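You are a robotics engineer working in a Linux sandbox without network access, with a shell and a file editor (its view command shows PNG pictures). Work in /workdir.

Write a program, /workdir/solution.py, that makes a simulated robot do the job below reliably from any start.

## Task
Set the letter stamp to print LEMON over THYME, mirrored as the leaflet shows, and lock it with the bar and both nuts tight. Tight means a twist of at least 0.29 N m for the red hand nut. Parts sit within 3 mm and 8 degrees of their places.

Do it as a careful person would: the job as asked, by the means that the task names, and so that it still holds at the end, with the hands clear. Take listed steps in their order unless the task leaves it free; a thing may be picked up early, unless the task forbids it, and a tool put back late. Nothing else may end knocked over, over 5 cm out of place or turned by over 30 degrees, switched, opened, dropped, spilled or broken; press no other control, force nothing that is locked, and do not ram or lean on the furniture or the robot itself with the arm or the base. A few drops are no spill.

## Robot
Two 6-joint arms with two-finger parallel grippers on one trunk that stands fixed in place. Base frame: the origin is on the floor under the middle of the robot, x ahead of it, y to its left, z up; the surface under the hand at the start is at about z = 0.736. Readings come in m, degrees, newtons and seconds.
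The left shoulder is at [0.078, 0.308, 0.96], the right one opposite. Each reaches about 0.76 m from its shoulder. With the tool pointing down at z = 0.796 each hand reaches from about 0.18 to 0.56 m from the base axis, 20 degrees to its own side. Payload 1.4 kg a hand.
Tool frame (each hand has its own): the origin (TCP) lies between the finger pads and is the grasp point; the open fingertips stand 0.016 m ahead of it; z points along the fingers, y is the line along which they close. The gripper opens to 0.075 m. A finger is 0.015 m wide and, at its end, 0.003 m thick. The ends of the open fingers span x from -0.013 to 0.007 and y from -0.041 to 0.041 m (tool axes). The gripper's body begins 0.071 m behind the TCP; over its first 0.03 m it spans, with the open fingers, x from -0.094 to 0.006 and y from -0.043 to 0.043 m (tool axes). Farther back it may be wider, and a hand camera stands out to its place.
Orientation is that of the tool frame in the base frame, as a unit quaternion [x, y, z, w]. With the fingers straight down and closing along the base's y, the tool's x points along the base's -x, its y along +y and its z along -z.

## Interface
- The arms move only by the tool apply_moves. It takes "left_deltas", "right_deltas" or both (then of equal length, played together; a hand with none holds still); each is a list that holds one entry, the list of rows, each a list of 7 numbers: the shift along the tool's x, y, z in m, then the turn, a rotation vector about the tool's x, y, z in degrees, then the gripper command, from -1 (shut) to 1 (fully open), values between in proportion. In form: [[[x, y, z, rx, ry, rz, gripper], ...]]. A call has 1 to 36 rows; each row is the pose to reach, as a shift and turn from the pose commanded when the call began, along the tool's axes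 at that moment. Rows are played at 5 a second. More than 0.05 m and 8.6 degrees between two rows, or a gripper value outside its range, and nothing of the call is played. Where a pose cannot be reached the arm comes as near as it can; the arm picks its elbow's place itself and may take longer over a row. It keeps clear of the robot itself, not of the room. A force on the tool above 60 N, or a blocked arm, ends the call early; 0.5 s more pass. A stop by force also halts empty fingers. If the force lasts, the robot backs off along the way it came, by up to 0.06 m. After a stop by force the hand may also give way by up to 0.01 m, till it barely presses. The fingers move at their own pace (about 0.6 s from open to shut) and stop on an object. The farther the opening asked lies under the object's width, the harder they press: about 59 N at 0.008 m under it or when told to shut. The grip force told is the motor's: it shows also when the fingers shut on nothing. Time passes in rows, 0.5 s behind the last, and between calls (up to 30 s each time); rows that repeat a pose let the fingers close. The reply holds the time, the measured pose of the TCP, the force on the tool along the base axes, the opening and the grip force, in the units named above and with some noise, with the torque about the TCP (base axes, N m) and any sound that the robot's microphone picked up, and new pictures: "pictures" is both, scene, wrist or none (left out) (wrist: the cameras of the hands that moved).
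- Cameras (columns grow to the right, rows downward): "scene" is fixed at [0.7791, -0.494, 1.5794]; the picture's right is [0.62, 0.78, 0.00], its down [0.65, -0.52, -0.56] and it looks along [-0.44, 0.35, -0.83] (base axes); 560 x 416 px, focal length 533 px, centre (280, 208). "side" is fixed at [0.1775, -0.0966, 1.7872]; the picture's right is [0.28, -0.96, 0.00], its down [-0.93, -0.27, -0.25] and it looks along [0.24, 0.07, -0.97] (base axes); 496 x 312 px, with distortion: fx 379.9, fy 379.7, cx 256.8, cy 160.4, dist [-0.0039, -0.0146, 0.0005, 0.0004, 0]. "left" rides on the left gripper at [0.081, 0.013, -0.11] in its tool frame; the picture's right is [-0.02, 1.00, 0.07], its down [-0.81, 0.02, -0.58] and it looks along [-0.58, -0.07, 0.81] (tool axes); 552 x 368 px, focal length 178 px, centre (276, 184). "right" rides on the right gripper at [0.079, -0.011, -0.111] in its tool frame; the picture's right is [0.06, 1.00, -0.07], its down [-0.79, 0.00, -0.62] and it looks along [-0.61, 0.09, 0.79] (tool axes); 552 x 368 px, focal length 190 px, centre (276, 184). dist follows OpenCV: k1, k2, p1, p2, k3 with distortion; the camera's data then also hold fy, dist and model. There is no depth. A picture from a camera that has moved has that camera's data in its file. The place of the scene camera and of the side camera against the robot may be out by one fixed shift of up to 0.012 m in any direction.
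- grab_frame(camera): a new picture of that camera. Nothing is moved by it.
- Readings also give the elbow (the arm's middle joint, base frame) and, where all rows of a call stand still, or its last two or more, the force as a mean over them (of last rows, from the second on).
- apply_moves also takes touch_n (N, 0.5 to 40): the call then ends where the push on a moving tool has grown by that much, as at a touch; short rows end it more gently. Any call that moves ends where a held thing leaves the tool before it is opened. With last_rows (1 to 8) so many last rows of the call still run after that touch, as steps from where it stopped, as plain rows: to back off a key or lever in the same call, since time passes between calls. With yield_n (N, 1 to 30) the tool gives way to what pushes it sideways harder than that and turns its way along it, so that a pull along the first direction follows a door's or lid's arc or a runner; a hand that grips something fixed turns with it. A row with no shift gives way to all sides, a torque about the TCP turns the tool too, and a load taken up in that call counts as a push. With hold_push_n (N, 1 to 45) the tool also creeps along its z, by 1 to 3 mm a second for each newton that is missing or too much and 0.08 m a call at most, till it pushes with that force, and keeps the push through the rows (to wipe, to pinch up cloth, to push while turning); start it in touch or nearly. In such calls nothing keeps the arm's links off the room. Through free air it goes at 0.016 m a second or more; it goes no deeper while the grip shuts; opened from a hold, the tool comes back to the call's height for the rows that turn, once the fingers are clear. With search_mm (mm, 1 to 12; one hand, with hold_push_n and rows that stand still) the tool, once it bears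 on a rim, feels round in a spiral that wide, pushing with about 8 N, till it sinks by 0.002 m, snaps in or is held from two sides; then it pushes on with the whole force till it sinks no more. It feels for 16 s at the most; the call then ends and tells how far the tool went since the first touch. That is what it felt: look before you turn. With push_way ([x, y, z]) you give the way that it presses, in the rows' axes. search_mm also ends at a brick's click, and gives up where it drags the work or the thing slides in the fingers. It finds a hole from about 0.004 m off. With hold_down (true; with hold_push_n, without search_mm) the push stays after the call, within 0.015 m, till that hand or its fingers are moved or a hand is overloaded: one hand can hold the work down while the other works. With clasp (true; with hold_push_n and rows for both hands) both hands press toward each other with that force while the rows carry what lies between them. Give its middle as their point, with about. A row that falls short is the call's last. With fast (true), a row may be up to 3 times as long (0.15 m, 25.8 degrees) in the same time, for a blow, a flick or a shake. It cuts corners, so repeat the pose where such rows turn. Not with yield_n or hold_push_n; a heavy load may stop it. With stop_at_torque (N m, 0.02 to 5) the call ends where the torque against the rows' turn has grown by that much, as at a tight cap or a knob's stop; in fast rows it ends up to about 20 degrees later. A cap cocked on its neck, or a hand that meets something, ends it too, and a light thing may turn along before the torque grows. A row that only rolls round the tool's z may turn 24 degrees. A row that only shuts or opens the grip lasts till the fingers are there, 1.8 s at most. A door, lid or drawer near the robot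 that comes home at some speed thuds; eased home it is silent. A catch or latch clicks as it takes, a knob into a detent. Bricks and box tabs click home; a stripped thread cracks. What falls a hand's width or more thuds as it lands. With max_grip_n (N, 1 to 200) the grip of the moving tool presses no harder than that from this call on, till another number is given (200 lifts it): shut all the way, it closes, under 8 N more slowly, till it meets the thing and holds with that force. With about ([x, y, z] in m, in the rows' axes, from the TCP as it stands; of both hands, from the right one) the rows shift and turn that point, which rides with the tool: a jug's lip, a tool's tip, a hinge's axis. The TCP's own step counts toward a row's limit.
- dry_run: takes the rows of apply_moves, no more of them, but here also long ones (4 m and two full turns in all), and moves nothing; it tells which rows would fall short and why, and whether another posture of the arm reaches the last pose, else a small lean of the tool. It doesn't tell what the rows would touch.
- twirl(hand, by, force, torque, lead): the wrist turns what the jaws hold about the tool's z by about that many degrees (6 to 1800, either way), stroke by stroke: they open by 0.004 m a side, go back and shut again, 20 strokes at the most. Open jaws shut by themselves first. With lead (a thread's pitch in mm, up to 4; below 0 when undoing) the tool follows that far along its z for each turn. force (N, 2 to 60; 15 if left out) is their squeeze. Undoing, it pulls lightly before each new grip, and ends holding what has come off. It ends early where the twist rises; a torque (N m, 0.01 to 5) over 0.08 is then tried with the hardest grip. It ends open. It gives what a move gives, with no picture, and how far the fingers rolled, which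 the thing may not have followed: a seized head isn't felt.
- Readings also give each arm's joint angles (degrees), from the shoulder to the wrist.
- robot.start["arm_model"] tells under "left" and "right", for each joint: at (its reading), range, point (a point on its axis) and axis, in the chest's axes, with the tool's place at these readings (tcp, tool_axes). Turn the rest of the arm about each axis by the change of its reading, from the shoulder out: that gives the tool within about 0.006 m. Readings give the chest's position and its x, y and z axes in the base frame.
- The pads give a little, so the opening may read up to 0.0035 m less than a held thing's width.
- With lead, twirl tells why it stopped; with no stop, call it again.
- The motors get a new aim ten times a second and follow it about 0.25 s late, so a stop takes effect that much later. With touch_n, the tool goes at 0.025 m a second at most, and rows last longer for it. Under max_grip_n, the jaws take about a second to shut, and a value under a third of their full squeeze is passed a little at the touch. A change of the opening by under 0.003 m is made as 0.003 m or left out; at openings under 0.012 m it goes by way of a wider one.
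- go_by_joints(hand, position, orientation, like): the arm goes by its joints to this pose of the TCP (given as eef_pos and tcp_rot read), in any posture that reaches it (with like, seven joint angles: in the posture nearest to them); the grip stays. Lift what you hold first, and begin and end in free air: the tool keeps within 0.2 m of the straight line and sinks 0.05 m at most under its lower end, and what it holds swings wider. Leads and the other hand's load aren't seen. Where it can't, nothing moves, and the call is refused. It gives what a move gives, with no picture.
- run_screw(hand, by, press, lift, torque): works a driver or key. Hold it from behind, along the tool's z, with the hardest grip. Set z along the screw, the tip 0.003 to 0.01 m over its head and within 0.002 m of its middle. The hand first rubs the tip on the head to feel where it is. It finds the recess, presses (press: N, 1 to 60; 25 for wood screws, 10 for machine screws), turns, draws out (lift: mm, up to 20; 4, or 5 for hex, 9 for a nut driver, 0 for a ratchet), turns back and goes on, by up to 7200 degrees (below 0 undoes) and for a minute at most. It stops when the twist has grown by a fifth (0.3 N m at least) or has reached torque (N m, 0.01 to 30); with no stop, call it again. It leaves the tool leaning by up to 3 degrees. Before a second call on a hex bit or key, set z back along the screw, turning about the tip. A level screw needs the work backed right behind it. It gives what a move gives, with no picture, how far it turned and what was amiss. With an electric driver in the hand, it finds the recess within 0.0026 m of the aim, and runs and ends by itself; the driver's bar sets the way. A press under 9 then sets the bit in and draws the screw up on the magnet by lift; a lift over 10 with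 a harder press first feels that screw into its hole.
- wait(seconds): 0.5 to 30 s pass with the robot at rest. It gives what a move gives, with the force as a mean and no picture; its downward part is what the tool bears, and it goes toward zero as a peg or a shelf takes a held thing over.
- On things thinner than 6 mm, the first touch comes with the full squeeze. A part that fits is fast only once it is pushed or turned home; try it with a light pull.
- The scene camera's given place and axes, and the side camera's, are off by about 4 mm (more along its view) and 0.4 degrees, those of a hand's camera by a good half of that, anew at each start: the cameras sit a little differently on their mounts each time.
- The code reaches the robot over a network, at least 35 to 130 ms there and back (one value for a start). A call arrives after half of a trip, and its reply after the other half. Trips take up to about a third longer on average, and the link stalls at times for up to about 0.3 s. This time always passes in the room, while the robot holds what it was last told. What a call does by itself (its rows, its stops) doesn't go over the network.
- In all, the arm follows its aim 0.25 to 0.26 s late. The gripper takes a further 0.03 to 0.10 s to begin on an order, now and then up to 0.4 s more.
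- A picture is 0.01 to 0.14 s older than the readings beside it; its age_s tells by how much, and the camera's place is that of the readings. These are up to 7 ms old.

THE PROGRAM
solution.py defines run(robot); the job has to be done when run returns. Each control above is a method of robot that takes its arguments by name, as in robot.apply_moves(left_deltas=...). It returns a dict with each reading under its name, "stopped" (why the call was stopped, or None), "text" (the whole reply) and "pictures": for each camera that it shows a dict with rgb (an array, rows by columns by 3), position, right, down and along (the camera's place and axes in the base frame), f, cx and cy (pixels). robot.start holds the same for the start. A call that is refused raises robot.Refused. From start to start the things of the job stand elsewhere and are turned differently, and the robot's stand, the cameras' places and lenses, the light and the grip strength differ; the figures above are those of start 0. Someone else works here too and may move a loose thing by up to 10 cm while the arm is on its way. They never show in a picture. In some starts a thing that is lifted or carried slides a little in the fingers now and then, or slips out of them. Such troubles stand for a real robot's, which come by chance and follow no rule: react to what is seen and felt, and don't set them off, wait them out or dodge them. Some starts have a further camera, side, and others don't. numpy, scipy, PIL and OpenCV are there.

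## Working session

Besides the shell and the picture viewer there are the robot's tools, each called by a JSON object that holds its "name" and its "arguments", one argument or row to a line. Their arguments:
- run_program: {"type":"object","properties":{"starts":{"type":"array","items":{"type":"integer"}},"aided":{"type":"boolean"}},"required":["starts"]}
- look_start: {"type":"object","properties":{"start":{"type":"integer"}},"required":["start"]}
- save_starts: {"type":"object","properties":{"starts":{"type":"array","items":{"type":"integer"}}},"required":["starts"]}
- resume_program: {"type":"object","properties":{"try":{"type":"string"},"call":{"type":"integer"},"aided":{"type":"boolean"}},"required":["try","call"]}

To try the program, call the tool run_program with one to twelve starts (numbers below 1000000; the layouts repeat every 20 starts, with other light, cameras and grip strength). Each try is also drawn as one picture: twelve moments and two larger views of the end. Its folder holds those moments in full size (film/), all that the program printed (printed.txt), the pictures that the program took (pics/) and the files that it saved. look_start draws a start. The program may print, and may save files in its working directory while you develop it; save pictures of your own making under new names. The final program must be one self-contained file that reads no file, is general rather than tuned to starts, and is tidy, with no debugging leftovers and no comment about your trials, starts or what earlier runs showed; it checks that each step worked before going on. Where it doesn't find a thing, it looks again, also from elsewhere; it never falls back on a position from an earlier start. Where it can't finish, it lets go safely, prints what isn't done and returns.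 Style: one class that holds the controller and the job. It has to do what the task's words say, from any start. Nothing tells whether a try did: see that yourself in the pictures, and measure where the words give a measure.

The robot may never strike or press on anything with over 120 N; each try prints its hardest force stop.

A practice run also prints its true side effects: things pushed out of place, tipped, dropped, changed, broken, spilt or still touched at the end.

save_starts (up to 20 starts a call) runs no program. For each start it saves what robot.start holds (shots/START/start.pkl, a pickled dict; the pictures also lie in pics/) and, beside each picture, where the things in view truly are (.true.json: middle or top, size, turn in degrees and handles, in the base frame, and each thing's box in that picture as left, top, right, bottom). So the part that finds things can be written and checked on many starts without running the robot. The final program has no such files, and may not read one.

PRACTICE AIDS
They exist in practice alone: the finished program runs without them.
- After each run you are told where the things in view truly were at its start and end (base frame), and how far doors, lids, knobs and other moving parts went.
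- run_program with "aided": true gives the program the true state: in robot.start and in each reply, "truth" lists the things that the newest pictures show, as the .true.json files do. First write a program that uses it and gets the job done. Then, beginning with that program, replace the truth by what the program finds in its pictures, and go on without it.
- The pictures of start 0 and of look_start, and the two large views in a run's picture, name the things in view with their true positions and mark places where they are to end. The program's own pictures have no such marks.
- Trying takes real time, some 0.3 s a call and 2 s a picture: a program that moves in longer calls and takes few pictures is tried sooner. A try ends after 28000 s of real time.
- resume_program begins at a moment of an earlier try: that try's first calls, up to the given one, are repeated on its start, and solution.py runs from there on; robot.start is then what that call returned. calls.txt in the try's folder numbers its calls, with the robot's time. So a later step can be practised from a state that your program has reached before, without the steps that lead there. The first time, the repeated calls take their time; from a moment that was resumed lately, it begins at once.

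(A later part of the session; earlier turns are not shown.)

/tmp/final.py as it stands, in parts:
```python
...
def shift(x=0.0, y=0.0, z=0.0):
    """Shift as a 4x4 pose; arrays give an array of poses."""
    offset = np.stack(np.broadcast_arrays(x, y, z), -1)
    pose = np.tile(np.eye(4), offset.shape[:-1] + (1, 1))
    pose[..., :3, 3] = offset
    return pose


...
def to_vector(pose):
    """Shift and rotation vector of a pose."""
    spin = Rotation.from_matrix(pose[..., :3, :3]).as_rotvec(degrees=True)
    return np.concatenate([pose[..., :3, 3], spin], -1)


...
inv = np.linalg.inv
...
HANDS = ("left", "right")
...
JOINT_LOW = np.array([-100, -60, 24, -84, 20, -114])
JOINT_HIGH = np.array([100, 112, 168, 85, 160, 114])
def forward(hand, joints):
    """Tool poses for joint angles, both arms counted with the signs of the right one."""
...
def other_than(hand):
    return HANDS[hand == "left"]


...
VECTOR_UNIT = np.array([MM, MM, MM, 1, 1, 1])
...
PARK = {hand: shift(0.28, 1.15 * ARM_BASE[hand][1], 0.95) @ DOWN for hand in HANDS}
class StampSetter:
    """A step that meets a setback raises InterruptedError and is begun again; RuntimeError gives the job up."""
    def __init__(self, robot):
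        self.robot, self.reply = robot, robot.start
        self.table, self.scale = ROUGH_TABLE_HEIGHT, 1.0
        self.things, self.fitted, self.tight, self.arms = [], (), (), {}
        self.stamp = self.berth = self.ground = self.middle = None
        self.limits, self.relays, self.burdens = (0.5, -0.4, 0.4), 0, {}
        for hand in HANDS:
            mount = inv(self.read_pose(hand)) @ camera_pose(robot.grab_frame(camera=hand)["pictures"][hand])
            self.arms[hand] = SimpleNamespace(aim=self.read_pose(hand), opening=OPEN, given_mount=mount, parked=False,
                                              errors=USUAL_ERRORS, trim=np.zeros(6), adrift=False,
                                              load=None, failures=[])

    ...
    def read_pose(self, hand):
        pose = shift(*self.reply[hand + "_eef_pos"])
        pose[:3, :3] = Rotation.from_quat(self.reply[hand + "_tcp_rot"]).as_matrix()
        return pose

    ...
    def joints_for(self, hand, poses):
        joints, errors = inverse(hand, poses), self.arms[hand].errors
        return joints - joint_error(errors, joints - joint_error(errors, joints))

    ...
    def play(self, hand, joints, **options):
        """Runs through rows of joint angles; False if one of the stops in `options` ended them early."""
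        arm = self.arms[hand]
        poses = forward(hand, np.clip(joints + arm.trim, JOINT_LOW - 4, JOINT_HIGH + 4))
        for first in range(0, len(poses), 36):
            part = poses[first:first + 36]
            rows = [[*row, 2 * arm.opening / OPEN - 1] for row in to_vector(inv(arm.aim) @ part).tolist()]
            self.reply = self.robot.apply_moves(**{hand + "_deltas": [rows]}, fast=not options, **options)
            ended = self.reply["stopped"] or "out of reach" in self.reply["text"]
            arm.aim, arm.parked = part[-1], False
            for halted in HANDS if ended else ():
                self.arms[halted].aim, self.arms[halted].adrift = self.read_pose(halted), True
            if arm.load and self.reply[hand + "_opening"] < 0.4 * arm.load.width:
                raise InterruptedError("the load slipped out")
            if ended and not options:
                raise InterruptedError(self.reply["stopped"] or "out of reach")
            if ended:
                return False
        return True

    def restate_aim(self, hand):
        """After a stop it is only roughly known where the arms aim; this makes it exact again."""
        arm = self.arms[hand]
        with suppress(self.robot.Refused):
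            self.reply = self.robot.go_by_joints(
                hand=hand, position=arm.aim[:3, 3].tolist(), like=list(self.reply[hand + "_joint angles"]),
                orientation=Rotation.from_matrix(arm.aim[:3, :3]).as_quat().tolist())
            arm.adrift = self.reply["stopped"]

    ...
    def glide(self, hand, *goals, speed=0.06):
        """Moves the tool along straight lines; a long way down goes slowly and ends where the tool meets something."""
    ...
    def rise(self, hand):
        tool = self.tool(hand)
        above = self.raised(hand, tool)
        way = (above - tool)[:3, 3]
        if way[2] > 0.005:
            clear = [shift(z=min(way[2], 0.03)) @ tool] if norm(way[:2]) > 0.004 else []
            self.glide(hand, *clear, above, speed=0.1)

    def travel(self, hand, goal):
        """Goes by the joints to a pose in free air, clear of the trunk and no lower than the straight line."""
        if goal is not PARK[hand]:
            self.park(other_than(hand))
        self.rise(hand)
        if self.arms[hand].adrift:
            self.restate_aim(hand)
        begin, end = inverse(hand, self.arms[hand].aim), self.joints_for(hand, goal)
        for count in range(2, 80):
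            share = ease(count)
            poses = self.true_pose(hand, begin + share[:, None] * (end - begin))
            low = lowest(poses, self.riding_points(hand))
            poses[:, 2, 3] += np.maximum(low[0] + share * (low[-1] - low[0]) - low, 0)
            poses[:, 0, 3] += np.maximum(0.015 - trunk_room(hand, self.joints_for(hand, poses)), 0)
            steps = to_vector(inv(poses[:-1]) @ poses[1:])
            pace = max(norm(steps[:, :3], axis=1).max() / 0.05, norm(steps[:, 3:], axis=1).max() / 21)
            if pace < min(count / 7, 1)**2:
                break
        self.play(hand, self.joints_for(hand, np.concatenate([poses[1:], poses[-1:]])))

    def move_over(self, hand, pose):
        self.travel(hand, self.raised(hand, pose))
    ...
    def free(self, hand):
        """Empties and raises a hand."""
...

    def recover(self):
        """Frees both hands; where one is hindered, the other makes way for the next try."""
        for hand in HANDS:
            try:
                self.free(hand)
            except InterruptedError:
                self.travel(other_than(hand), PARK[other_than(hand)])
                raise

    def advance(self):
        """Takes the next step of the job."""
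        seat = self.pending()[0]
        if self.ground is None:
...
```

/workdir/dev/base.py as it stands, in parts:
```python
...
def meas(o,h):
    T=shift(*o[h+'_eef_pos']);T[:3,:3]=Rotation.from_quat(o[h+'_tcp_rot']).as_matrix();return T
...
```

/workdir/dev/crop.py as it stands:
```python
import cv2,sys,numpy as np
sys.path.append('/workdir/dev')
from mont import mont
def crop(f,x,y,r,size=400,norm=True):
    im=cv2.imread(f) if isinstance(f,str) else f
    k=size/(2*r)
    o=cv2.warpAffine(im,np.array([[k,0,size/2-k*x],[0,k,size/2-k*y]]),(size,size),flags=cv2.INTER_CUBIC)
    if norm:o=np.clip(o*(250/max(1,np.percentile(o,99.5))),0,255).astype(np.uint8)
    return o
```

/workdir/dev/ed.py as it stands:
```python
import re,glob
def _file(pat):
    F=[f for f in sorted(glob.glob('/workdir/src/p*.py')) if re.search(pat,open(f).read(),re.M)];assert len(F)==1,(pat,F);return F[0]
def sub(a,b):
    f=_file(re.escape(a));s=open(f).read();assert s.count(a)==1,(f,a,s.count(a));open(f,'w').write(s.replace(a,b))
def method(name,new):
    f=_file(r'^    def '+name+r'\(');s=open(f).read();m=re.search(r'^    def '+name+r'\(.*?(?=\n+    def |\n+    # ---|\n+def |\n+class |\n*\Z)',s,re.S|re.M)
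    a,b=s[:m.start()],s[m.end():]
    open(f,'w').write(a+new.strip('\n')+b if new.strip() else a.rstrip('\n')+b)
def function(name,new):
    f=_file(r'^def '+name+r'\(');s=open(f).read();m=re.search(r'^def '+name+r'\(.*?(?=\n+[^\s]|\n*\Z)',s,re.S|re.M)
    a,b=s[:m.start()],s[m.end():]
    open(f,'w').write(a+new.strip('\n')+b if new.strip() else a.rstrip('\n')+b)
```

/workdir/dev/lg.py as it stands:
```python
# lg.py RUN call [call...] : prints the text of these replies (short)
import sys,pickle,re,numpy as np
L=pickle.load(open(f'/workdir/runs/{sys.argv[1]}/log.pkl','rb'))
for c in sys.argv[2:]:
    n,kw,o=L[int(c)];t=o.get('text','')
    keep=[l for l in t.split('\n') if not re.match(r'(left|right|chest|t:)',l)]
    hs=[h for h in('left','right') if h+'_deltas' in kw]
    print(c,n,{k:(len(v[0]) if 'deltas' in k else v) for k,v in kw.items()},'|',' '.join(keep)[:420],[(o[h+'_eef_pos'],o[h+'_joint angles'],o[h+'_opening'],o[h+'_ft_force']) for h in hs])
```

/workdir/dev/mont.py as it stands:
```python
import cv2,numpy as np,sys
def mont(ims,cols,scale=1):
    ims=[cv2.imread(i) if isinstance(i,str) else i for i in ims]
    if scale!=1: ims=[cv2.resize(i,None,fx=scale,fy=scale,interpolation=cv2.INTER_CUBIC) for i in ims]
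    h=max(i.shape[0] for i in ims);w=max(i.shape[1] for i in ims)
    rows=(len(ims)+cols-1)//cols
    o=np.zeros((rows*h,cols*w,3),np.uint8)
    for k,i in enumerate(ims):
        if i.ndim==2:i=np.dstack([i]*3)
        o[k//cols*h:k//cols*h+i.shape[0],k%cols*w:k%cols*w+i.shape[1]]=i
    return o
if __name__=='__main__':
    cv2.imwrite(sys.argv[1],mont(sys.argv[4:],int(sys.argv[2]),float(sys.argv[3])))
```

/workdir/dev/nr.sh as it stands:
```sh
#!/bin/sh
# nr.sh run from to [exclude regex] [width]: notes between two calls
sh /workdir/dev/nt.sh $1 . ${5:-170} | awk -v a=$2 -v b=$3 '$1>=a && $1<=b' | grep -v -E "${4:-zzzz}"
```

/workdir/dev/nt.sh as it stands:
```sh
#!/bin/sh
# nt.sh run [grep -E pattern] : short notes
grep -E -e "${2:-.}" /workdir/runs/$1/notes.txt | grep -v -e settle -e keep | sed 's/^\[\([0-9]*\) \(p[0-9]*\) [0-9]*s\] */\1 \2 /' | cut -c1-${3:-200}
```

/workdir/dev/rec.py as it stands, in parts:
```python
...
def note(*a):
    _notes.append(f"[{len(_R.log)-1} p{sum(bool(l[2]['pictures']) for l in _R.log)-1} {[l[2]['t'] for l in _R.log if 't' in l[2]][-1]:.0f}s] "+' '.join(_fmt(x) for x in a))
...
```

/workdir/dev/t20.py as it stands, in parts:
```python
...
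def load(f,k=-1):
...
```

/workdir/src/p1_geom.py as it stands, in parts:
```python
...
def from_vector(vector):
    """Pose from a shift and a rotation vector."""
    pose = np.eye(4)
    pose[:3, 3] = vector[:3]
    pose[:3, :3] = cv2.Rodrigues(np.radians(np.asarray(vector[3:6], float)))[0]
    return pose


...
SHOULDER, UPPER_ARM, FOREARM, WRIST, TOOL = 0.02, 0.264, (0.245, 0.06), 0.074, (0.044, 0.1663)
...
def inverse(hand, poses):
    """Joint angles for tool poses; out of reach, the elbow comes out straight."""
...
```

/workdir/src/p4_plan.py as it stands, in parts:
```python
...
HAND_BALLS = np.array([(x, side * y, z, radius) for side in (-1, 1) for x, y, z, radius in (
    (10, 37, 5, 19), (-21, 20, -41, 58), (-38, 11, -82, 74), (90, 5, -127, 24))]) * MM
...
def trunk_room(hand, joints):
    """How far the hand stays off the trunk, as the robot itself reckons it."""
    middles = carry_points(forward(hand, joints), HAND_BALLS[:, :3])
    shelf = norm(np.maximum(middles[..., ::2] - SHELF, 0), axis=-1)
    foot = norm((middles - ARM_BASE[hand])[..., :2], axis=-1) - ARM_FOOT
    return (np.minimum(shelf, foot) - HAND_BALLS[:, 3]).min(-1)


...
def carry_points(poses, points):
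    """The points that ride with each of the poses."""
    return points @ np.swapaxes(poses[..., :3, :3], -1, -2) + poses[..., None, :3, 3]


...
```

```bash
cd /workdir && python dev/lg.py 052_start368 790 792 794 795 796 797 798 799 800 | cut -c1-700; sed -n 1,121p src/p4_plan.py
```

```text
790 apply_moves {'right_deltas': 7, 'fast': True} |  [([0.3308, -0.1353, 0.8259], [40.7, 7.4, 0.0, 139.0, 7.6, 117.8, 41.2], 0.075, [5.0, 4.1, -2.0])]
792 apply_moves {'right_deltas': 12, 'fast': False, 'touch_n': 30} |  [([0.321, -0.1319, 0.7832], [43.1, 15.1, 0.0, 144.1, -5.1, 119.6, 44.2], 0.0421, [1.0, -1.2, 3.8])]
794 apply_moves {'right_deltas': 4, 'fast': True} |  [([0.3199, -0.1301, 0.7664], [43.4, 19.1, 0.0, 145.2, -10.6, 119.6, 44.6], 0.0421, [0.2, -0.4, 3.4])]
795 apply_moves {'right_deltas': 8, 'fast': True} |  [([0.3202, -0.1299, 0.7665], [43.4, 19.1, 0.0, 145.2, -10.7, 119.6, 44.6], 0.0421, [0.2, 0.0, 4.1])]
796 go_by_joints {'hand': 'left', 'position': [0.2766, 0.3432, 0.9477], 'like': [-10.5, 0.9, 0.0, 111.4, 69.9, 88.4, -9.9], 'orientation': [-0.005998053947189992, 0.9996756578649987, -0.01799416184156998, -0.01699448618370498]} |  []
797 apply_moves {'left_deltas': 3, 'fast': True} |  [([0.276, 0.3429, 0.9483], [-10.5, 0.9, 0.0, 111.4, 70.2, 88.4, -9.9], 0.0421, [0.2, -0.3, -1.5])]
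798 apply_moves {'right_deltas': 8, 'fast': True} |  [([0.3202, -0.1299, 0.7665], [43.4, 19.1, 0.0, 145.2, -10.7, 119.6, 44.6], 0.0421, [-0.5, -0.5, 3.4])]
799 go_by_joints {'hand': 'left', 'position': [0.276, 0.3429, 0.9483], 'like': [-10.5, 0.9, 0.0, 111.4, 70.2, 88.4, -9.9], 'orientation': [-0.005998053947189992, 0.9996756578649987, -0.01699448618370498, -0.01799416184156998]} |  []
800 apply_moves {'left_deltas': 3, 'fast': True} |  [([0.2758, 0.3428, 0.9482], [-10.5, 0.9, 0.0, 111.4, 70.2, 88.4, -9.9], 0.0421, [1.9, 0.3, -0.7])]

# ---------------------------------------------------------------- arm errors and planning

# How far the readings may be off: six joint zeros, sag of four joints (degrees), the camera's mount (mm, degrees).
# Together they turn the tool by degrees, but shift it by no more than some millimetres.
USUAL_ERRORS = np.array([0, 0, 0, 0, 0, 0, 0.5, -1.7, -0.4, 0.3, 0, 0, 0, 0, 0, 0])
ERROR_SPREAD = np.array([1, 3, 4, 4, 3, 3, 0.5, 0.7, 0.6, 0.6, 2, 2, 2, 0.2, 0.2, 0.2])
TOOL_SHIFT = np.array([0.0025, 0.004, 0.0025])
JOINT_FRICTION = np.array([0.05, 0.3, 0.08, 0.48, 0.48, 0.55])
TRIM_GAIN = np.array([0.15, 0.3, 0.5, 0.2, 0.1, 0.1])
JOINT_DELAY = np.array([0, 0, 0, 0.45, 0.45, 0.45])
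VECTOR_UNIT = np.array([MM, MM, MM, 1, 1, 1])
PAD, TIP = 0.010, 0.016
HAND_OUTLINE = np.array([(x, side * y, z) for side in (-1, 1) for x, y, z in (
    (-0.094, 0.047, -0.066), (-0.094, 0.047, -0.1), (0.015, 0.047, -0.066),
    (0.097, 0.027, -0.095), (0.097, 0.027, -0.125))])

# The robot keeps these balls round a hand (middle, radius) off its shelf (front, top) and off the arm's foot.
HAND_BALLS = np.array([(x, side * y, z, radius) for side in (-1, 1) for x, y, z, radius in (
    (10, 37, 5, 19), (-21, 20, -41, 58), (-38, 11, -82, 74), (90, 5, -127, 24))]) * MM
SHELF, ARM_FOOT = (0.15, 0.854), 0.045


def joint_error(errors, joints):
    """True less read joint angles: a fixed part, and a part that grows with the lever of the arm's weight."""
    q = np.radians(np.moveaxis(joints, -1, 0))
    tool, forearm = -np.sin(q[1] + q[2] + q[3]), np.sin(q[1] + q[2] - 0.24)
    shoulder, elbow = np.sin(q[1]) + 0.5 * forearm + 0.2 * tool - 1.2, forearm + 0.4 * tool - 1
    levers = [0 * tool, shoulder, elbow, tool, np.cos(q[4]), 0 * tool]
    return errors[:6] + np.stack(levers, -1) * np.pad(errors[6:10], 1)


def grid(*axes):
    return [axis.ravel() for axis in np.meshgrid(*axes, indexing="ij")]


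def shortfall(room, wanted, unit):
    return np.maximum(wanted - room, 0) / unit


def trunk_room(hand, joints):
    """How far the hand stays off the trunk, as the robot itself reckons it."""
    middles = carry_points(forward(hand, joints), HAND_BALLS[:, :3])
    shelf = norm(np.maximum(middles[..., ::2] - SHELF, 0), axis=-1)
    foot = norm((middles - ARM_BASE[hand])[..., :2], axis=-1) - ARM_FOOT
    return (np.minimum(shelf, foot) - HAND_BALLS[:, 3]).min(-1)


def strain(hand, joints):
    """Cost of each posture: it grows near the joints' ends, a straight elbow and the trunk, and is infinite beyond."""
    room = np.minimum(joints - JOINT_LOW, JOINT_HIGH - joints) / [10, 10, 30, 6, 20, 12]
    within = (room > 0).all(1)
    room[within, 0] = np.minimum(room[within, 0], (trunk_room(hand, joints[within]) + 0.005) / 0.04)
    return np.where((room > 0).all(1), (np.maximum(1 - room, 0)**2 + 4 * np.exp(-12 * abs(room))).sum(1), np.inf)


def box_points(low, high, step):
    """Points on the faces of a box."""
    points = np.stack(grid(*(np.linspace(a, b, int((b - a) / step) + 2) for a, b in zip(low, high))), 1)
    return points[((points == low) | (points == high)).any(1)]


def gripper_points(opening):
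    """Points on the fingers, the body and the camera of a hand, in its tool frame."""
    parts = [box_points((-0.094, -0.047, -0.1), (0.012, 0.047, -0.066), 0.02),
             box_points((0.067, -0.027, -0.125), (0.097, 0.027, -0.095), 0.02)]
    for side in (-1, 1):
        tip, pad, root = finger_corners(side, opening).reshape(3, 4, 3)
        rings = np.concatenate([np.linspace(tip, pad, 3, endpoint=False), np.linspace(pad, root, 8)])
        parts += [rings.reshape(-1, 3), (rings[:, :2] + rings[:, 2:]).reshape(-1, 3) / 2]
    return np.concatenate(parts)


def lowest(poses, points):
    """Height of the lowest of the points that ride with each pose."""
    return (poses[..., 2, :3] @ points.T).min(-1) + poses[..., 2, 3]


def ease(count):
    """Shares of a way from 0 to 1, in steps that begin and end gently."""
    return (1 - np.cos(np.linspace(0, np.pi, count + 1))) / 2


def between(begin, end, shares):
    step = to_vector(inv(begin) @ end)
    return np.array([begin @ from_vector(share * step) for share in shares])


def carry_points(poses, points):
    """The points that ride with each of the poses."""
    return points @ np.swapaxes(poses[..., :3, :3], -1, -2) + poses[..., None, :3, 3]


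def gap(points, pose, size):
    """Distance from points to a box that stands on the origin of `pose`; below zero inside it."""
    beyond = abs(apply(inv(pose), points) - [0, 0, size[2] / 2]) - size / 2
    return norm(np.maximum(beyond, 0), axis=-1) + np.minimum(beyond.max(-1), 0)


def same_turns(name):
    return turn(2, np.arange(0, 360, SYMMETRY.get(name, 360)))


def nearest_turn(name, pose, like):
    """Of the poses in which a part looks the same, the one that is turned most like another."""
    poses = pose @ same_turns(name)
    return poses[(poses[:, :3, :3] * like[:3, :3]).sum((1, 2)).argmax()]


def along_ray(pose, eye, rise):
    """A pose that is slid along its line of sight until it has risen by that much."""
    ray = (pose - eye)[:3, 3]
    return shift(*ray * rise / min(ray[2], -0.5 * norm(ray))) @ pose


def alike(thing, other, tolerance):
    """Whether two readings show the same part in about the same pose."""
    change = to_vector(inv(other.pose) @ nearest_turn(thing.name, thing.pose, other.pose))
    return thing.name == other.name and norm(change[:3]) < tolerance and norm(change[3:]) < 15
```

```bash
cd /workdir && python - <<'E'
import pickle,numpy as np
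np.set_printoptions(precision=4,suppress=True,linewidth=200)
L=pickle.load(open('runs/052_start368/log.pkl','rb'))
for i in (792,794,795,798):
    print(i,[l for l in L[i][2]['text'].split('\n') if 'reach' in l or 'allow' in l])
    print(np.array(L[i][1]['right_deltas'][0])[-8:])
E
grep -n "JOINT_LOW\|JOINT_HIGH\|ARM_BASE =" src/p1_geom.py; grep -n "^def inverse" -A32 src/p1_geom.py; grep -l "out of reach" runs/0[45]*/notes.txt
```

```text
792 ["right joints allow a turn about the tool's z of: [70.0, -170.0]"]
[[ 0.0137  0.0003  0.0116  0.0512 -0.2931  0.4966  0.1169]
 [ 0.0182  0.0011  0.0151 -0.0383 -0.4818  0.6561  0.1169]
 [ 0.0228  0.0018  0.0185 -0.1012 -0.6319  0.7774  0.1169]
 [ 0.0273  0.0022  0.0217 -0.1323 -0.7329  0.8508  0.1169]
 [ 0.0313  0.0024  0.0245 -0.1284 -0.7781  0.8706  0.1169]
 [ 0.0346  0.0024  0.0265 -0.0897 -0.7645  0.8351  0.1169]
 [ 0.0369  0.0021  0.0278 -0.0187 -0.6931  0.747   0.1169]
 [ 0.0379  0.0019  0.0282  0.0243 -0.6432  0.6905  0.1169]]
794 ["right hand out of reach, approached as far as the arm can: row 4 (row 4: the arm would meet the robot's body; short by 0.004 m and 0.0 degrees)", "right joints allow a turn about the tool's z of: [70.0, 0.0]"]
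[[ 0.0009  0.003   0.002  -0.9439  0.0768  0.5877  0.1169]
 [ 0.0061  0.004   0.0069 -1.1879  0.0046  0.6343  0.1169]
 [ 0.0129  0.0031  0.0117 -1.0517  0.3019  0.3434  0.1169]
 [ 0.0162  0.0021  0.0135 -0.8835  0.5324  0.1239  0.1169]]
795 ["right hand out of reach, approached as far as the arm can: row 1 (row 1: the arm would meet the robot's body; short by 0.008 m and 2.0 degrees)", "right joints allow a turn about the tool's z of: [70.0, 0.0]"]
[[ 0.0003 -0.0063 -0.0052  1.1883  0.9253 -0.845   0.1169]
 [-0.0059 -0.0069 -0.0137  1.2486  0.987  -0.894   0.1169]
 [-0.0144 -0.0049 -0.0217  0.7983  0.5267 -0.528   0.1169]
 [-0.0169 -0.0052 -0.0252  0.7912  0.5949 -0.6712  0.1169]
 [-0.018  -0.007  -0.0284  0.9383  1.5313 -1.754   0.1169]
 [-0.0285 -0.006  -0.0345  0.955   1.5725 -1.7549  0.1169]
 [-0.0413 -0.0027 -0.04    0.555   1.054  -1.226   0.1169]
 [-0.0472 -0.0007 -0.0422  0.2741  0.6776 -0.8592  0.1169]]
798 ["right hand out of reach, approached as far as the arm can: row 1 (row 1: the arm would meet the robot's body; short by 0.009 m and 2.0 degrees)", "right joints allow a turn about the tool's z of: [70.0, 0.0]"]
[[ 0.0003 -0.0063 -0.0052  1.19    0.9246 -0.8428  0.1169]
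 [-0.0059 -0.0069 -0.0137  1.2503  0.9862 -0.8916  0.1169]
 [-0.0144 -0.0049 -0.0217  0.7993  0.526  -0.5266  0.1169]
 [-0.0169 -0.0051 -0.0252  0.7917  0.5938 -0.6689  0.1169]
 [-0.018  -0.0069 -0.0284  0.9395  1.5297 -1.7496  0.1169]
 [-0.0284 -0.0059 -0.0345  0.9562  1.5708 -1.7504  0.1169]
 [-0.0412 -0.0025 -0.04    0.5559  1.0528 -1.2235  0.1169]
 [-0.0472 -0.0005 -0.0422  0.2747  0.6769 -0.858   0.1169]]
72:ARM_BASE = {"left": np.array([0.06, 0.3, 0.96]), "right": np.array([0.06, -0.3, 0.96])}
74:JOINT_LOW = np.array([-100, -60, 24, -84, 20, -114])
75:JOINT_HIGH = np.array([100, 112, 168, 85, 160, 114])
87:def inverse(hand, poses):
88-    """Joint angles for tool poses; out of reach, the elbow comes out straight."""
89-    x, y, z, tcp = (np.moveaxis(poses[..., :3, k], -1, 0) for k in range(4))
90-    wrist = [tcp[k] - TOOL[1] * z[k] - TOOL[0] * x[k] - ARM_BASE[hand][k] for k in range(3)]
91-    swing = np.arctan2(wrist[1], wrist[0])
92-    c, s = np.cos(swing), np.sin(swing)
93-    pitch = np.arctan2(-z[0] * c - z[1] * s, -z[2])
94-    lean = np.arcsin(np.clip(z[0] * s - z[1] * c, -1, 1))
95-    ahead = np.array([c * np.cos(pitch), s * np.cos(pitch), -np.sin(pitch)])
96-    roll = np.arctan2((y * ahead).sum(0), -(x * ahead).sum(0))
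97-    out = np.hypot(wrist[0], wrist[1]) + WRIST * np.sin(pitch) - SHOULDER
98-    up = wrist[2] + WRIST * np.cos(pitch)
99-    lower = np.hypot(*FOREARM)
100-    bend = np.arccos(np.clip((out**2 + up**2 - UPPER_ARM**2 - lower**2) / (2 * UPPER_ARM * lower), -1, 1))
101-    shoulder = np.arctan2(out, up) - np.arctan2(lower * np.sin(bend), UPPER_ARM + lower * np.cos(bend))
102-    elbow = bend + np.arctan2(FOREARM[1], FOREARM[0])
103-    return np.degrees(np.stack([swing, shoulder, elbow, pitch - shoulder - elbow + np.pi, lean + np.pi / 2, roll], -1))
104-
105-
106-def other_than(hand):
107-    return HANDS[hand == "left"]
108-
runs/040_start14/notes.txt
runs/040_start17/notes.txt
runs/040_start18/notes.txt
runs/041_start17/notes.txt
runs/042_start114/notes.txt
runs/042_start117/notes.txt
runs/044_start217/notes.txt
runs/045_start214/notes.txt
runs/052_start368/notes.txt
```

```bash
cd /workdir && cat > dev/t1.py <<'E'
exec(open('/workdir/dev/base.py').read())
L=pickle.load(open('runs/052_start368/log.pkl','rb'))
for i in (790,792,794):
    T=meas(L[i][2],'right');print(i,inverse('right',T),trunk_room('right',inverse('right',T))*1000)
T=meas(L[794][2],'right')
rows=np.array(L[795][1]['right_deltas'][0])
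P=np.array([T@from_vector(r[:6]) for r in rows]);print(P[:,:3,3]*1000);print(trunk_room('right',inverse('right',P))*1000)
print(carry_points(T,HAND_BALLS[:,:3])*1000)
E
python dev/t1.py; for r in 044_start217 045_start214 042_start114 042_start117; do grep "out of reach" runs/$r/notes.txt | cut -c1-60 | head -4; done
```

```text
790 [ 40.74   7.38 138.88   7.82 117.81  41.23] 13.944832123953073
792 [ 43.13  15.07 144.13  -5.09 119.71  44.29] -1.5976268350193847
794 [ 43.42  19.01 145.31 -10.65 119.57  44.5 ] -2.946514771442317
[[ 315.53 -135.82  770.33]
 [ 315.   -136.32  780.84]
 [ 316.89 -134.54  792.34]
 [ 316.57 -134.72  796.62]
 [ 315.17 -136.34  799.83]
 [ 319.64 -135.96  811.14]
 [ 326.56 -133.52  823.47]
 [ 330.14 -131.95  828.9 ]]
[-6.43 -6.9  -5.43 -5.73 -6.5  -1.63  8.19 13.2 ]
[[ 309.98 -166.1   756.41]
 [ 307.85 -148.36  811.61]
 [ 296.87 -137.48  854.17]
 [ 171.05 -113.41  809.06]
 [ 320.58  -92.86  756.07]
 [ 313.58 -108.77  811.42]
 [ 300.02 -115.7   854.07]
 [ 172.49 -103.51  809.02]]
[1137 p345 1909s] GAVE UP the nut is out of reach
[1690 p716 3414s] GAVE UP the L is out of reach
[800 p227 1288s] GAVE UP the bar is out of reach
[623 p173 1097s] GAVE UP the bar is out of reach
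```

```bash
cd /workdir && cat > /tmp/e.py <<'E'
exec(open('/workdir/dev/ed.py').read())
sub('''        """Runs through rows of joint angles; False if one of the stops in `options` ended them early."""
        arm = self.arms[hand]
        poses = forward(hand, np.clip(joints + arm.trim, JOINT_LOW - 4, JOINT_HIGH + 4))
''','''        """Runs through rows of joint angles, kept off the trunk; False if a stop in `options` ended them early."""
        arm = self.arms[hand]
        joints = np.clip(joints + arm.trim, JOINT_LOW - 4, JOINT_HIGH + 4)
        poses = shift(np.maximum(-trunk_room(hand, joints), 0)) @ forward(hand, joints)
''')
method('restate_aim','''
    def restate_aim(self, hand, aim):
        """After a stop it is only roughly known where the arms aim; this gives one an exact aim again."""
        arm = self.arms[hand]
        with suppress(self.robot.Refused):
            self.reply = self.robot.go_by_joints(
                hand=hand, position=aim[:3, 3].tolist(), like=list(self.reply[hand + "_joint angles"]),
                orientation=Rotation.from_matrix(aim[:3, :3]).as_quat().tolist())
            arm.adrift = self.reply["stopped"]
            arm.aim = self.read_pose(hand) if arm.adrift else aim
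        note("  restated", arm.adrift, to_vector(inv(arm.aim) @ self.read_pose(hand)) / VECTOR_UNIT)
''')
sub('''        self.rise(hand)
        if self.arms[hand].adrift:
            self.restate_aim(hand)
        begin, end = inverse(hand, self.arms[hand].aim), self.joints_for(hand, goal)
''','''        self.rise(hand)
        arm = self.arms[hand]
        if arm.adrift:
            self.restate_aim(hand, arm.aim)
        begin, end = inverse(hand, arm.aim), self.joints_for(hand, goal)
''')
sub('''        self.play(hand, self.joints_for(hand, np.concatenate([poses[1:], poses[-1:]])))
''','''        self.play(hand, self.joints_for(hand, np.concatenate([poses[1:], poses[-1:]])))
        arm.last_free = arm.aim
''')
sub('''load=None, failures=[])''','''last_free=self.read_pose(hand), load=None, failures=[])''')
method('recover','''
    def recover(self):
        """Frees both hands; where one is hindered, the other makes way and it goes back to where it came from."""
        for hand in HANDS:
            try:
                self.free(hand)
            except InterruptedError:
                self.travel(other_than(hand), PARK[other_than(hand)])
                if self.arms[hand].adrift:
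                    self.restate_aim(hand, self.arms[hand].last_free)
                raise
''')
E
python /tmp/e.py; python dev/final.py /tmp/f.py; cat dev/rec.py | head -60; cp /tmp/f.py solution.py; cat >> solution.py <<'E'


def run(robot):
    global trunk_room
    real = trunk_room
    J = StampSetter(robot)
    h = "right"
    J.arms[h].errors = np.zeros(16)
    top = forward(h, np.array([40.74, 7.38, 138.88, 7.82, 117.81, 41.23]))
    low = shift(-0.008, 0, 0.008) @ forward(h, np.array([43.42, 19.01, 145.31, -10.65, 119.57, 44.5]))
    for clamp in (False, True):
        trunk_room = real
        J.travel(h, top)
        J.arms[h].trim = np.array([0, -0.3, 1.2, 0, 0, 0])
        if not clamp:
            trunk_room = lambda hand, joints: real(hand, joints) + 0.03
        for step in (lambda: J.glide(h, low), J.recover, J.recover):
            try:
                step()
                print("ok", end=" ")
            except InterruptedError as e:
                print(e, end=" ")
            print(clamp, J.reply["right_eef_pos"], real(h, inverse(h, J.read_pose(h))))
E
```

```text
lines 2217 undefined {'reason'} unused {'_', '__init__'}
attrs never read {None}
long 0


# ---- development recorder
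import pickle as _pk, traceback as _tb, time as _time, zlib as _zl
_run=run;CAP=1900
class _Rec:
    def __init__(s,r): s.r=r;s.start=r.start;s.Refused=r.Refused;s.log=[];s.add('start',{},r.start)
    def add(s,n,kw,o):
        o=dict(o);o['pictures']={c:dict(p,rgb=_zl.crc32(np.ascontiguousarray(p['rgb']).tobytes())) for c,p in (o.get('pictures') or {}).items()};s.log.append((n,kw,o))
    def __getattr__(s,n):
        def f(**kw):
            if len(s.log)>CAP: raise ValueError('CALL CAP')
            o=getattr(s.r,n)(**kw);s.add(n,kw,o);return o
        return f
_notes=[]
def note(*a):
    _notes.append(f"[{len(_R.log)-1} p{sum(bool(l[2]['pictures']) for l in _R.log)-1} {[l[2]['t'] for l in _R.log if 't' in l[2]][-1]:.0f}s] "+' '.join(_fmt(x) for x in a))
def run(robot):
    global _R
    _R=_Rec(robot);t0=_time.process_time()
    try: _run(_R)
    except Exception: _notes.append(_tb.format_exc());print(_notes[-1][-120:])
    finally:
        note('cpu',_time.process_time()-t0)
        _pk.dump(_R.log,open('log.pkl','wb'));open('notes.txt','w').write('\n'.join(_notes)+'\n')
def tname(t):
    n=t['name'];return 'stamp' if 'stamp block' in n else 'nut' if 'nut' in n else 'bar' if 'bar' in n else n[7].upper() if 'block' in n else 'mat'
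def versus(J,th,back=None):
    c=J.middle_of(th);L=[l[2]['truth'] for l in _R.log if l[2].get('truth') and l[2]['pictures']];T=sum(L[-1:] if th.checked else L,[])
    T=[t for t in T if tname(t)!='mat']
    if not T: return ''
    t=min(T,key=lambda t:norm(c[:2]-t['centre'][:2]));e=(c-t['centre'])*1000
    if norm(e[:2])>25: return '(FALSE)'
    return '('+('' if tname(t)==th.name else '!'+tname(t)+' ')+f"{e[0]:.0f},{e[1]:.0f},{e[2]:.0f};{wrap(heading(th.pose[:,0])-t['yaw'],SYMMETRY.get(th.name,360)):.0f}"+(f";T{t['tilt']}" if t['tilt'] else '')+')'
_snaps=[]
def snap(m,tag):
    if hasattr(m,'debug'):
        _snaps.append((len(_R.log)-1,f'{tag} {m.name} {m.score:.2f}',m.debug[0].astype(np.float16),m.debug[1].astype(np.float16)));_pk.dump(_snaps[-1],open('snaps.pkl','ab'))
def keep(J):
    note('keep');_pk.dump((len(_R.log)-1,{k:v for k,v in vars(J).items() if k not in('robot','reply','views')}),open('states.pkl','ab'))
    open('notes.txt','w').write('\n'.join(_notes)+'\n')
def restore(J):
    if '_STATE' not in globals(): return False
    import base64;vars(J).update(_pk.loads(_zl.decompress(base64.b64decode(_STATE))));[vars(J).setdefault(k,v) for k,v in (("relays",0),("burdens",{}))];[[vars(a).setdefault(k,v) for k,v in (("trim",np.zeros(6)),("adrift",False))] for a in J.arms.values()];return True
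def seated(J,seat):
    T=[l[2]['truth'] for l in _R.log if l[2].get('truth')][-1:];T=sum(T,[]);S=[t for t in T if tname(t)=='stamp']
    if not S: return ''
    s=S[0];y=heading(J.stamp.pose[:,0]);P=shift(*s['centre'][:2],s['foot_top_z'][0])@turn(2,y+wrap(s['yaw']-y,180))@shift(*np.multiply(seat[1:],s['size'][0]/180))
    C=[(apply(inv(P),t['centre'])*1000-[0,0,J.size_of(seat[0])[2]*500],wrap(t['yaw']-heading(P[:,0])),t['tilt']) for t in T if tname(t)==seat[0]]
    if not C: return 'unseen'
    e,y,t=min(C,key=lambda c:norm(c[0]));return f'true {e.round(1).tolist()} yaw {y:.0f} tilt {t}'
def _fmt(x,n=2):
    if isinstance(x,(float,np.floating)): return f'{round(float(x),n):g}'
    if isinstance(x,(list,tuple,np.ndarray)) and np.ndim(np.array(x,object)): return '['+' '.join(_fmt(y,1 if isinstance(y,(float,np.floating)) and abs(y)>1 else 2) for y in x)+']'
    return str(x)
SPY=True
def spy(J,hand,seat):
    if not SPY or 'truth' not in J.reply: return ''
    T=J.robot.grab_frame(camera=hand)['truth'];return seated(J,seat)+str([(t['yaw'],t['tilt']) for t in T if tname(t)=='stamp'])+str([(tname(t),t['tilt']) for t in T if t['tilt']>2 and len(tname(t))==1])
import copyreg as _cr
```

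{"name": "resume_program", "arguments": {
  "try": "052_start368",
  "call": 2
}}

```text
start 368: the program ran to its end; ended at 20 s after 14 calls; force stops 0; side effects: none; picture: runs/053_start368/film.png
truly, at the start (base frame, m): letter stamp block middle [0.498, -0.089, 0.764], turned -81.0 degrees; letter l block middle [0.58, -0.216, 0.755], turned 131.0 degrees; letter e block middle [0.383, -0.356, 0.755], turned 160.0 degrees; letter m block middle [0.41, -0.019, 0.755], turned -153.0 degrees; letter o block middle [0.637, 0.232, 0.755], turned 2.0 degrees; letter n block middle [0.334, 0.033, 0.755], turned -86.0 degrees; letter t block middle [0.612, -0.182, 0.755], turned 26.0 degrees; letter h block middle [0.35, -0.24, 0.755], turned 47.0 degrees; letter y block middle [0.431, 0.246, 0.759], turned 107.0 degrees; letter m block middle [0.6, -0.073, 0.755], turned -138.0 degrees; letter e block middle [0.54, -0.424, 0.759], turned 54.0 degrees; brass lock bar middle [0.402, -0.136, 0.742], turned -101.0 degrees; red hand nut middle [0.326, -0.132, 0.745], turned -38.0 degrees; red hand nut middle [0.469, -0.229, 0.745], turned 126.0 degrees; letter a block middle [0.474, 0.122, 0.759], turned -92.0 degrees; short type mat middle [0.562, -0.355, 0.74], turned -95.0 degrees
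truly, at the end (base frame, m): letter stamp block middle [0.498, -0.089, 0.764], turned -81.0 degrees; letter l block middle [0.58, -0.216, 0.755], turned 131.0 degrees; letter e block middle [0.383, -0.356, 0.755], turned 160.0 degrees; letter m block middle [0.41, -0.019, 0.755], turned -153.0 degrees; letter o block middle [0.637, 0.232, 0.755], turned 2.0 degrees; letter n block middle [0.334, 0.033, 0.755], turned -86.0 degrees; letter t block middle [0.612, -0.182, 0.755], turned 26.0 degrees; letter h block middle [0.35, -0.24, 0.755], turned 47.0 degrees; letter y block middle [0.431, 0.246, 0.759], turned 107.0 degrees; letter m block middle [0.6, -0.073, 0.755], turned -138.0 degrees; letter e block middle [0.54, -0.424, 0.759], turned 54.0 degrees; brass lock bar middle [0.402, -0.136, 0.742], turned -101.0 degrees; red hand nut middle [0.326, -0.132, 0.745], turned -38.0 degrees; red hand nut middle [0.469, -0.229, 0.745], turned 126.0 degrees; letter a block middle [0.474, 0.122, 0.759], turned -92.0 degrees; short type mat middle [0.562, -0.355, 0.74], turned -95.0 degrees
the hand met something False [0.3176, -0.1373, 0.801] -0.003950400939879591
out of reach False [0.3354, -0.1332, 0.8257] 0.01652859970876707
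ok False [0.3354, -0.1332, 0.8257] 0.01652859970876707
ok True [0.3207, -0.1358, 0.7708] -0.0014075661823398436
ok True [0.3299, -0.1388, 0.8202] 0.010695080387854418
ok True [0.3248, -0.1435, 0.8228] 0.008108191900687338
```

```bash
cd /workdir && python dev/rel.py 052 | head -9; sh dev/nr.sh 052_start422 792 940 | grep -E "plan|berth|tap|SETBACK|slid|rake" | cut -c1-140 | head -30;  sh dev/nr.sh 052_start431 806 947 | grep -E "plan|berth|tap|SETBACK|slid|rake" | cut -c1-140| head -30; grep -h "attempt [1-4]" runs/052*/notes.txt | wc -l
```

```text
120 cols: pressed, opened, before rise, risen (tool y) | risen x | opened z
mean [ 0.02 -0.17 -0.15 -0.02 -2.87  0.08]
std [0.44 0.64 0.7  1.59 4.23 0.7 ]
max [ 1.9  3.6  3.6  6.  17.6  3.2]
corr [ 0.34 -0.09  0.06  1.    0.1   0.02] [-0.21952972 -0.05525458]
('052_start422', 371) [ 0.2 -0.3  2.9  6.  17.6  0.1]
('052_start435', 152) [-0.2  0.1  0.1 -4.2  1.4  0.2]
('052_start368', 120) [-0.1 -0.6 -0.6 -3.5 -2.7 -0.5]
('052_start435', 234) [-0.4 -0.5 -0.5 -3.4 -2.5 -0.5]
799 p189 plan nut right cost 0.03 take 0 grip 15 slack 0 tilt 0.01 direct
822 p196 tap [0 0] -0.53 [1.1 -0.96 7.4] 
828 p197 tap [-0.59 0.54] 0.38 [0.75 -0.6 7.8] 
832 p198 tap [0.1 -1.1] -0.21 [-0.85 0.7 7.5] 
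836 p199 tap [0.84 1.1] -0.19 [1.9 -1.1 7.4] 
841 p200 tap [-1.6 -0.28] -0.09 [2 0.85 7.4] 
845 p201 tap [1.5 -0.96] 0.58 [-0.24 -1.2 7.9] 
851 p202 tap [-0.51 1.9] -0.4 [3 -2 7.4] 
855 p203 tap [-0.98 -1.9] 0.19 [-0.11 1.2 7.7] 
859 p204 tap [2.1 0.78] -0.13 [1.1 -2.4 7.5] 
863 p205 tap [-2.2 0.92] 0.1 [0.57 1.5 7.7] 
867 p206 tap [1.1 -2.3] 0.11 [-4.3 1.4 7.7] 
871 p207 tap [0.79 2.5] -0.27 [3.1 -2.2 7.5] 
875 p208 tap [-2.4 -1.4] -0.53 [0.86 1.7 7.1] 
879 p209 tap [2.8 -0.62] 0.35 [-0.07 -2.1 7.6] 
883 p210 tap [-1.7 2.4] 0.12 [4.9 -0.22 7.5] 
889 p211 tap [-0.4 -3.1] -0.14 [-4.4 2.2 7.4] 
894 p212 tap [2.4 2.1] -0.03 [0.86 -3.5 7.4] 
898 p213 tap [-3.3 0.13] 0.11 [1.4 3.7 7.5] 
902 p214 tap [2.4 -2.4] -0.02 [-4.2 0.08 7.5] 
908 p215 tap [-0.16 3.5] -0.25 [3.2 -2.2 7.3] 
919 p218 tap [0 0] -0.13 [0.99 -0.61 7.7] 
924 p219 tap [-0.59 0.54] -0 [0.7 0.3 7.7] 
928 p220 tap [0.1 -1.1] -0.1 [-0.97 0.95 7.6] 
932 p221 tap [0.84 1.1] -2.87 [0.97 -0.24 5.4] 
813 p189 plan nut right cost 2.31 take 2.31 grip 15 slack -10 tilt 0.03 direct
840 p196 tap [0 0] 0.01 [0.92 -2.1 7.4] 
844 p197 tap [-0.59 0.54] 0.05 [-0.7 -0.99 7.4] 
850 p198 tap [0.1 -1.1] 0.25 [1.7 -2.9 7.6] 
854 p199 tap [0.84 1.1] -0.42 [-0.36 1.2 7.1] 
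858 p200 tap [-1.6 -0.28] 0.05 [-1.3 -1.3 7.3] 
863 p201 tap [1.5 -0.96] 0.12 [2.3 -0.83 7.4] 
867 p202 tap [-0.51 1.9] -0.19 [-1.3 0.24 7.2] 
871 p203 tap [-0.98 -1.9] 0.4 [0.29 -2.2 7.6] 
877 p204 tap [2.1 0.78] -0.03 [0.76 2.7 7.4] 
882 p205 tap [-2.2 0.92] 0.1 [-3.4 0.2 7.5] 
886 p206 tap [1.1 -2.3] 0.02 [2.2 -0.22 7.5] 
890 p207 tap [0.79 2.5] -0.11 [-0.28 2.5 7.4] 
895 p208 tap [-2.4 -1.4] 0.04 [-0.97 -2.7 7.5] 
899 p209 tap [2.8 -0.62] 0.02 [1.9 2.2 7.5] 
904 p210 tap [-1.7 2.4] -0.29 [-2.6 1.5 7.2] 
908 p211 tap [-0.4 -3.1] -0.32 [2.5 -3.2 7.1] 
912 p212 tap [2.4 2.1] 0.05 [1.5 1.7 7.2] 
917 p213 tap [-3.3 0.13] -0.11 [-2 -1.9 7.1] 
923 p214 tap [2.4 -2.4] 0.34 [2.6 0.29 7.4] 
927 p215 tap [-0.16 3.5] 0.05 [-2.3 3.9 7.3] 
938 p218 tap [0 0] -3.13 [0.79 -0.17 4.8] 
6
```

```bash
cd /workdir && python dev/lg.py 052_start422 371 372 373 374 375 376 | cut -c1-200; for r in 048 049 052; do grep "attempt [1-4]" runs/$r*/notes.txt | cut -c6-60; done
```

```text
371 apply_moves {'left_deltas': 12, 'fast': True} |  [([0.6119, 0.1298, 0.8045], [17.1, 72.9, 0.0, 29.6, 54.9, 93.7, 14.3], 0.015, [7.2, -3.3, 5.3])]
372 apply_moves {'left_deltas': 1, 'fast': True} |  [([0.6119, 0.1296, 0.8052], [17.1, 72.8, 0.0, 29.7, 54.9, 93.7, 14.3], 0.015, [-9.3, 2.6, -1.3])]
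373 apply_moves {'left_deltas': 2, 'fast': True} |  [([0.6117, 0.1293, 0.8053], [17.2, 72.8, 0.0, 29.7, 54.9, 93.6, 14.3], 0.027, [-0.8, 0.6, -0.4])]
374 apply_moves {'left_deltas': 7, 'fast': True} |  [([0.5999, 0.1332, 0.8109], [17.2, 75.4, 0.0, 22.5, 62.9, 93.7, 14.2], 0.027, [7.9, -2.9, -2.5])]
375 apply_moves {'left_deltas': 7, 'fast': True} |  [([0.5814, 0.138, 0.8331], [17.3, 63.5, 0.0, 41.0, 56.6, 93.9, 14.4], 0.027, [14.5, -4.0, 0.5])]
376 apply_moves {'left_deltas': 1, 'fast': True} |  [([0.5842, 0.137, 0.8351], [17.3, 63.6, 0.0, 40.4, 56.5, 93.8, 14.3], 0.027, [-9.5, 3.1, -1.4])]
048_start340/notes.txt:[179 p61 348s]   insert 1 -0.66 
048_start340/notes.txt:[363 p104 641s]   insert 1 0.19 
048_start350/notes.txt:[243 p77 438s]   insert -1 1.04 
048_start350/notes.txt:[315 p94 563s]   insert -1 0.7 [
048_start350/notes.txt:[457 p128 793s]   insert -1 8.55
048_start350/notes.txt:[469 p130 818s]   insert -1 9.19
048_start350/notes.txt:[480 p132 841s]   insert -1 8.29
048_start350/notes.txt:[491 p134 864s]   insert -1 0.83
048_start350/notes.txt:[535 p144 937s]   insert -1 1.09
048_start355/notes.txt:[524 p140 918s]   insert 1 0.9 [
048_start355/notes.txt:[570 p150 996s]   insert 1 0.99 
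048_start377/notes.txt:[263 p82 510s]   insert -1 0.07 
048_start377/notes.txt:[330 p98 623s]   insert -1 0.51 
049_start361/notes.txt:[133 p50 224s]   insert -1 0.31 
049_start361/notes.txt:[482 p133 785s]   insert 1 -0.12
049_start364/notes.txt:[344 p100 568s]   insert 1 -0.39
049_start365/notes.txt:[187 p63 331s]   insert -1 0.48 
049_start365/notes.txt:[233 p73 406s]   insert -1 -0.45
049_start365/notes.txt:[312 p92 541s]   insert -1 0.8 [
049_start374/notes.txt:[420 p121 750s]   insert 1 8.38 
049_start374/notes.txt:[431 p123 774s]   insert -1 1.6 
052_start430/notes.txt:[186 p62 345s]   insert -1 1.01 
052_start430/notes.txt:[333 p94 594s]   insert -1 1.15 
052_start431/notes.txt:[121 p47 216s]   insert -1 0.07 
052_start435/notes.txt:[234 p73 424s]   insert 1 -0.21 
052_start436/notes.txt:[326 p94 526s]   insert 1 -0.01 
052_start439/notes.txt:[516 p139 842s]   insert 1 0.77 
```

```bash
cd /workdir && sh dev/nr.sh 052_start422 60 560 | grep -E "direct|berth|FITTED" | cut -c1-140 | head -40; for r in 048 049 052; do grep -hE "plan [A-Z] .*direct" runs/$r*/notes.txt | awk '{d=$8-$10; if(d>1.2) print d}' | sort -n | tail -8 | tr '\n' ' '; echo; done
```

```text
65 p34 berth 20.18 work [24.2] [0.58 0.15] -5.26 from [0.58 0.15] -5.26 None 0 [M nut] 0
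73 p37 berth 20.47 work [24.5] [0.58 0.15] -5.51 from [0.58 0.15] -5.51 None 0 [M nut bar] 0
100 p44 berth 20.47 work [24.5] [0.58 0.15] -5.51 from [0.58 0.15] -5.51 None 0 [M nut bar] 0
100 p44 plan L left cost 1.3 take 0.12 grip 15 slack 0 tilt 19.97 direct
133 p51 FITTED [L 33 17 24] 
136 p52 plan E left cost 2.81 take 2.18 grip 15 slack 10 tilt 20.01 direct
169 p59 FITTED [E 16.5 17 24] 
197 p66 plan M left cost 0.74 take 0.12 grip 15 slack 0 tilt 19.98 direct
228 p73 FITTED [M 0 17 24] 
254 p79 plan O left cost 0.48 take 0.04 grip 14 slack 0 tilt 11.16 direct
286 p86 FITTED [O -16.5 17 24] 
289 p87 plan N left cost 0.39 take 0.03 grip 14 slack 0 tilt 10 direct
318 p94 FITTED [N -33 17 24] 
346 p101 plan T left cost 1.64 take 0.12 grip 15 slack 0 tilt 20 direct
378 p108 FITTED [T 33 -17 24] 
380 p109 plan H left cost 2.81 take 2.16 grip 15 slack 10 tilt 20.01 direct
413 p116 FITTED [H 16.5 -17 24] 
440 p123 plan Y left cost 0.72 take 0.12 grip 15 slack 0 tilt 20.07 direct
472 p130 FITTED [Y 0 -17 24] 
475 p131 plan M left cost 2.19 take 0.31 grip 16 slack 0 tilt 29.99 direct
511 p138 FITTED [M -16.5 -17 24] 
513 p139 plan E left cost 0.52 take 0.03 grip 14 slack 0 tilt 10 direct
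544 p146 FITTED [E -33 -17 24] 
544 p146 berth 12.23 work [4.6] [0.43 0.07] 70 from [0.59 0.15] -4.83 left 135 [bar bar] 0
548 p148 berth 9.77 work [4.9] [0.43 0.07] 70 from [0.59 0.15] -4.83 left 135 [bar] 0
555 p151 berth 9.77 work [4.9] [0.43 0.07] 70 from [0.59 0.15] -4.83 left 135 [bar] 0
1.81 1.86 1.86 1.89 1.89 1.89 1.9 1.98 
1.51 1.88 1.9 2.46 
1.85 1.85 1.87 1.88 1.88 1.88 1.89 1.9 
```

```bash
cd /workdir && sed -n 68,76p src/p1_geom.py; python -c "
import numpy as np
exec(open('src/p1_geom.py').read())
print(np.degrees(np.arctan2(FOREARM[1],FOREARM[0])), np.degrees(np.arccos(0.993)))"
```

```text
# ---------------------------------------------------------------- the arms

HANDS = ("left", "right")
ARM_BASE = {"left": np.array([0.06, 0.3, 0.96]), "right": np.array([0.06, -0.3, 0.96])}
SHOULDER, UPPER_ARM, FOREARM, WRIST, TOOL = 0.02, 0.264, (0.245, 0.06), 0.074, (0.044, 0.1663)
JOINT_LOW = np.array([-100, -60, 24, -84, 20, -114])
JOINT_HIGH = np.array([100, 112, 168, 85, 160, 114])

13.76078511179124 6.7832889062333575
```

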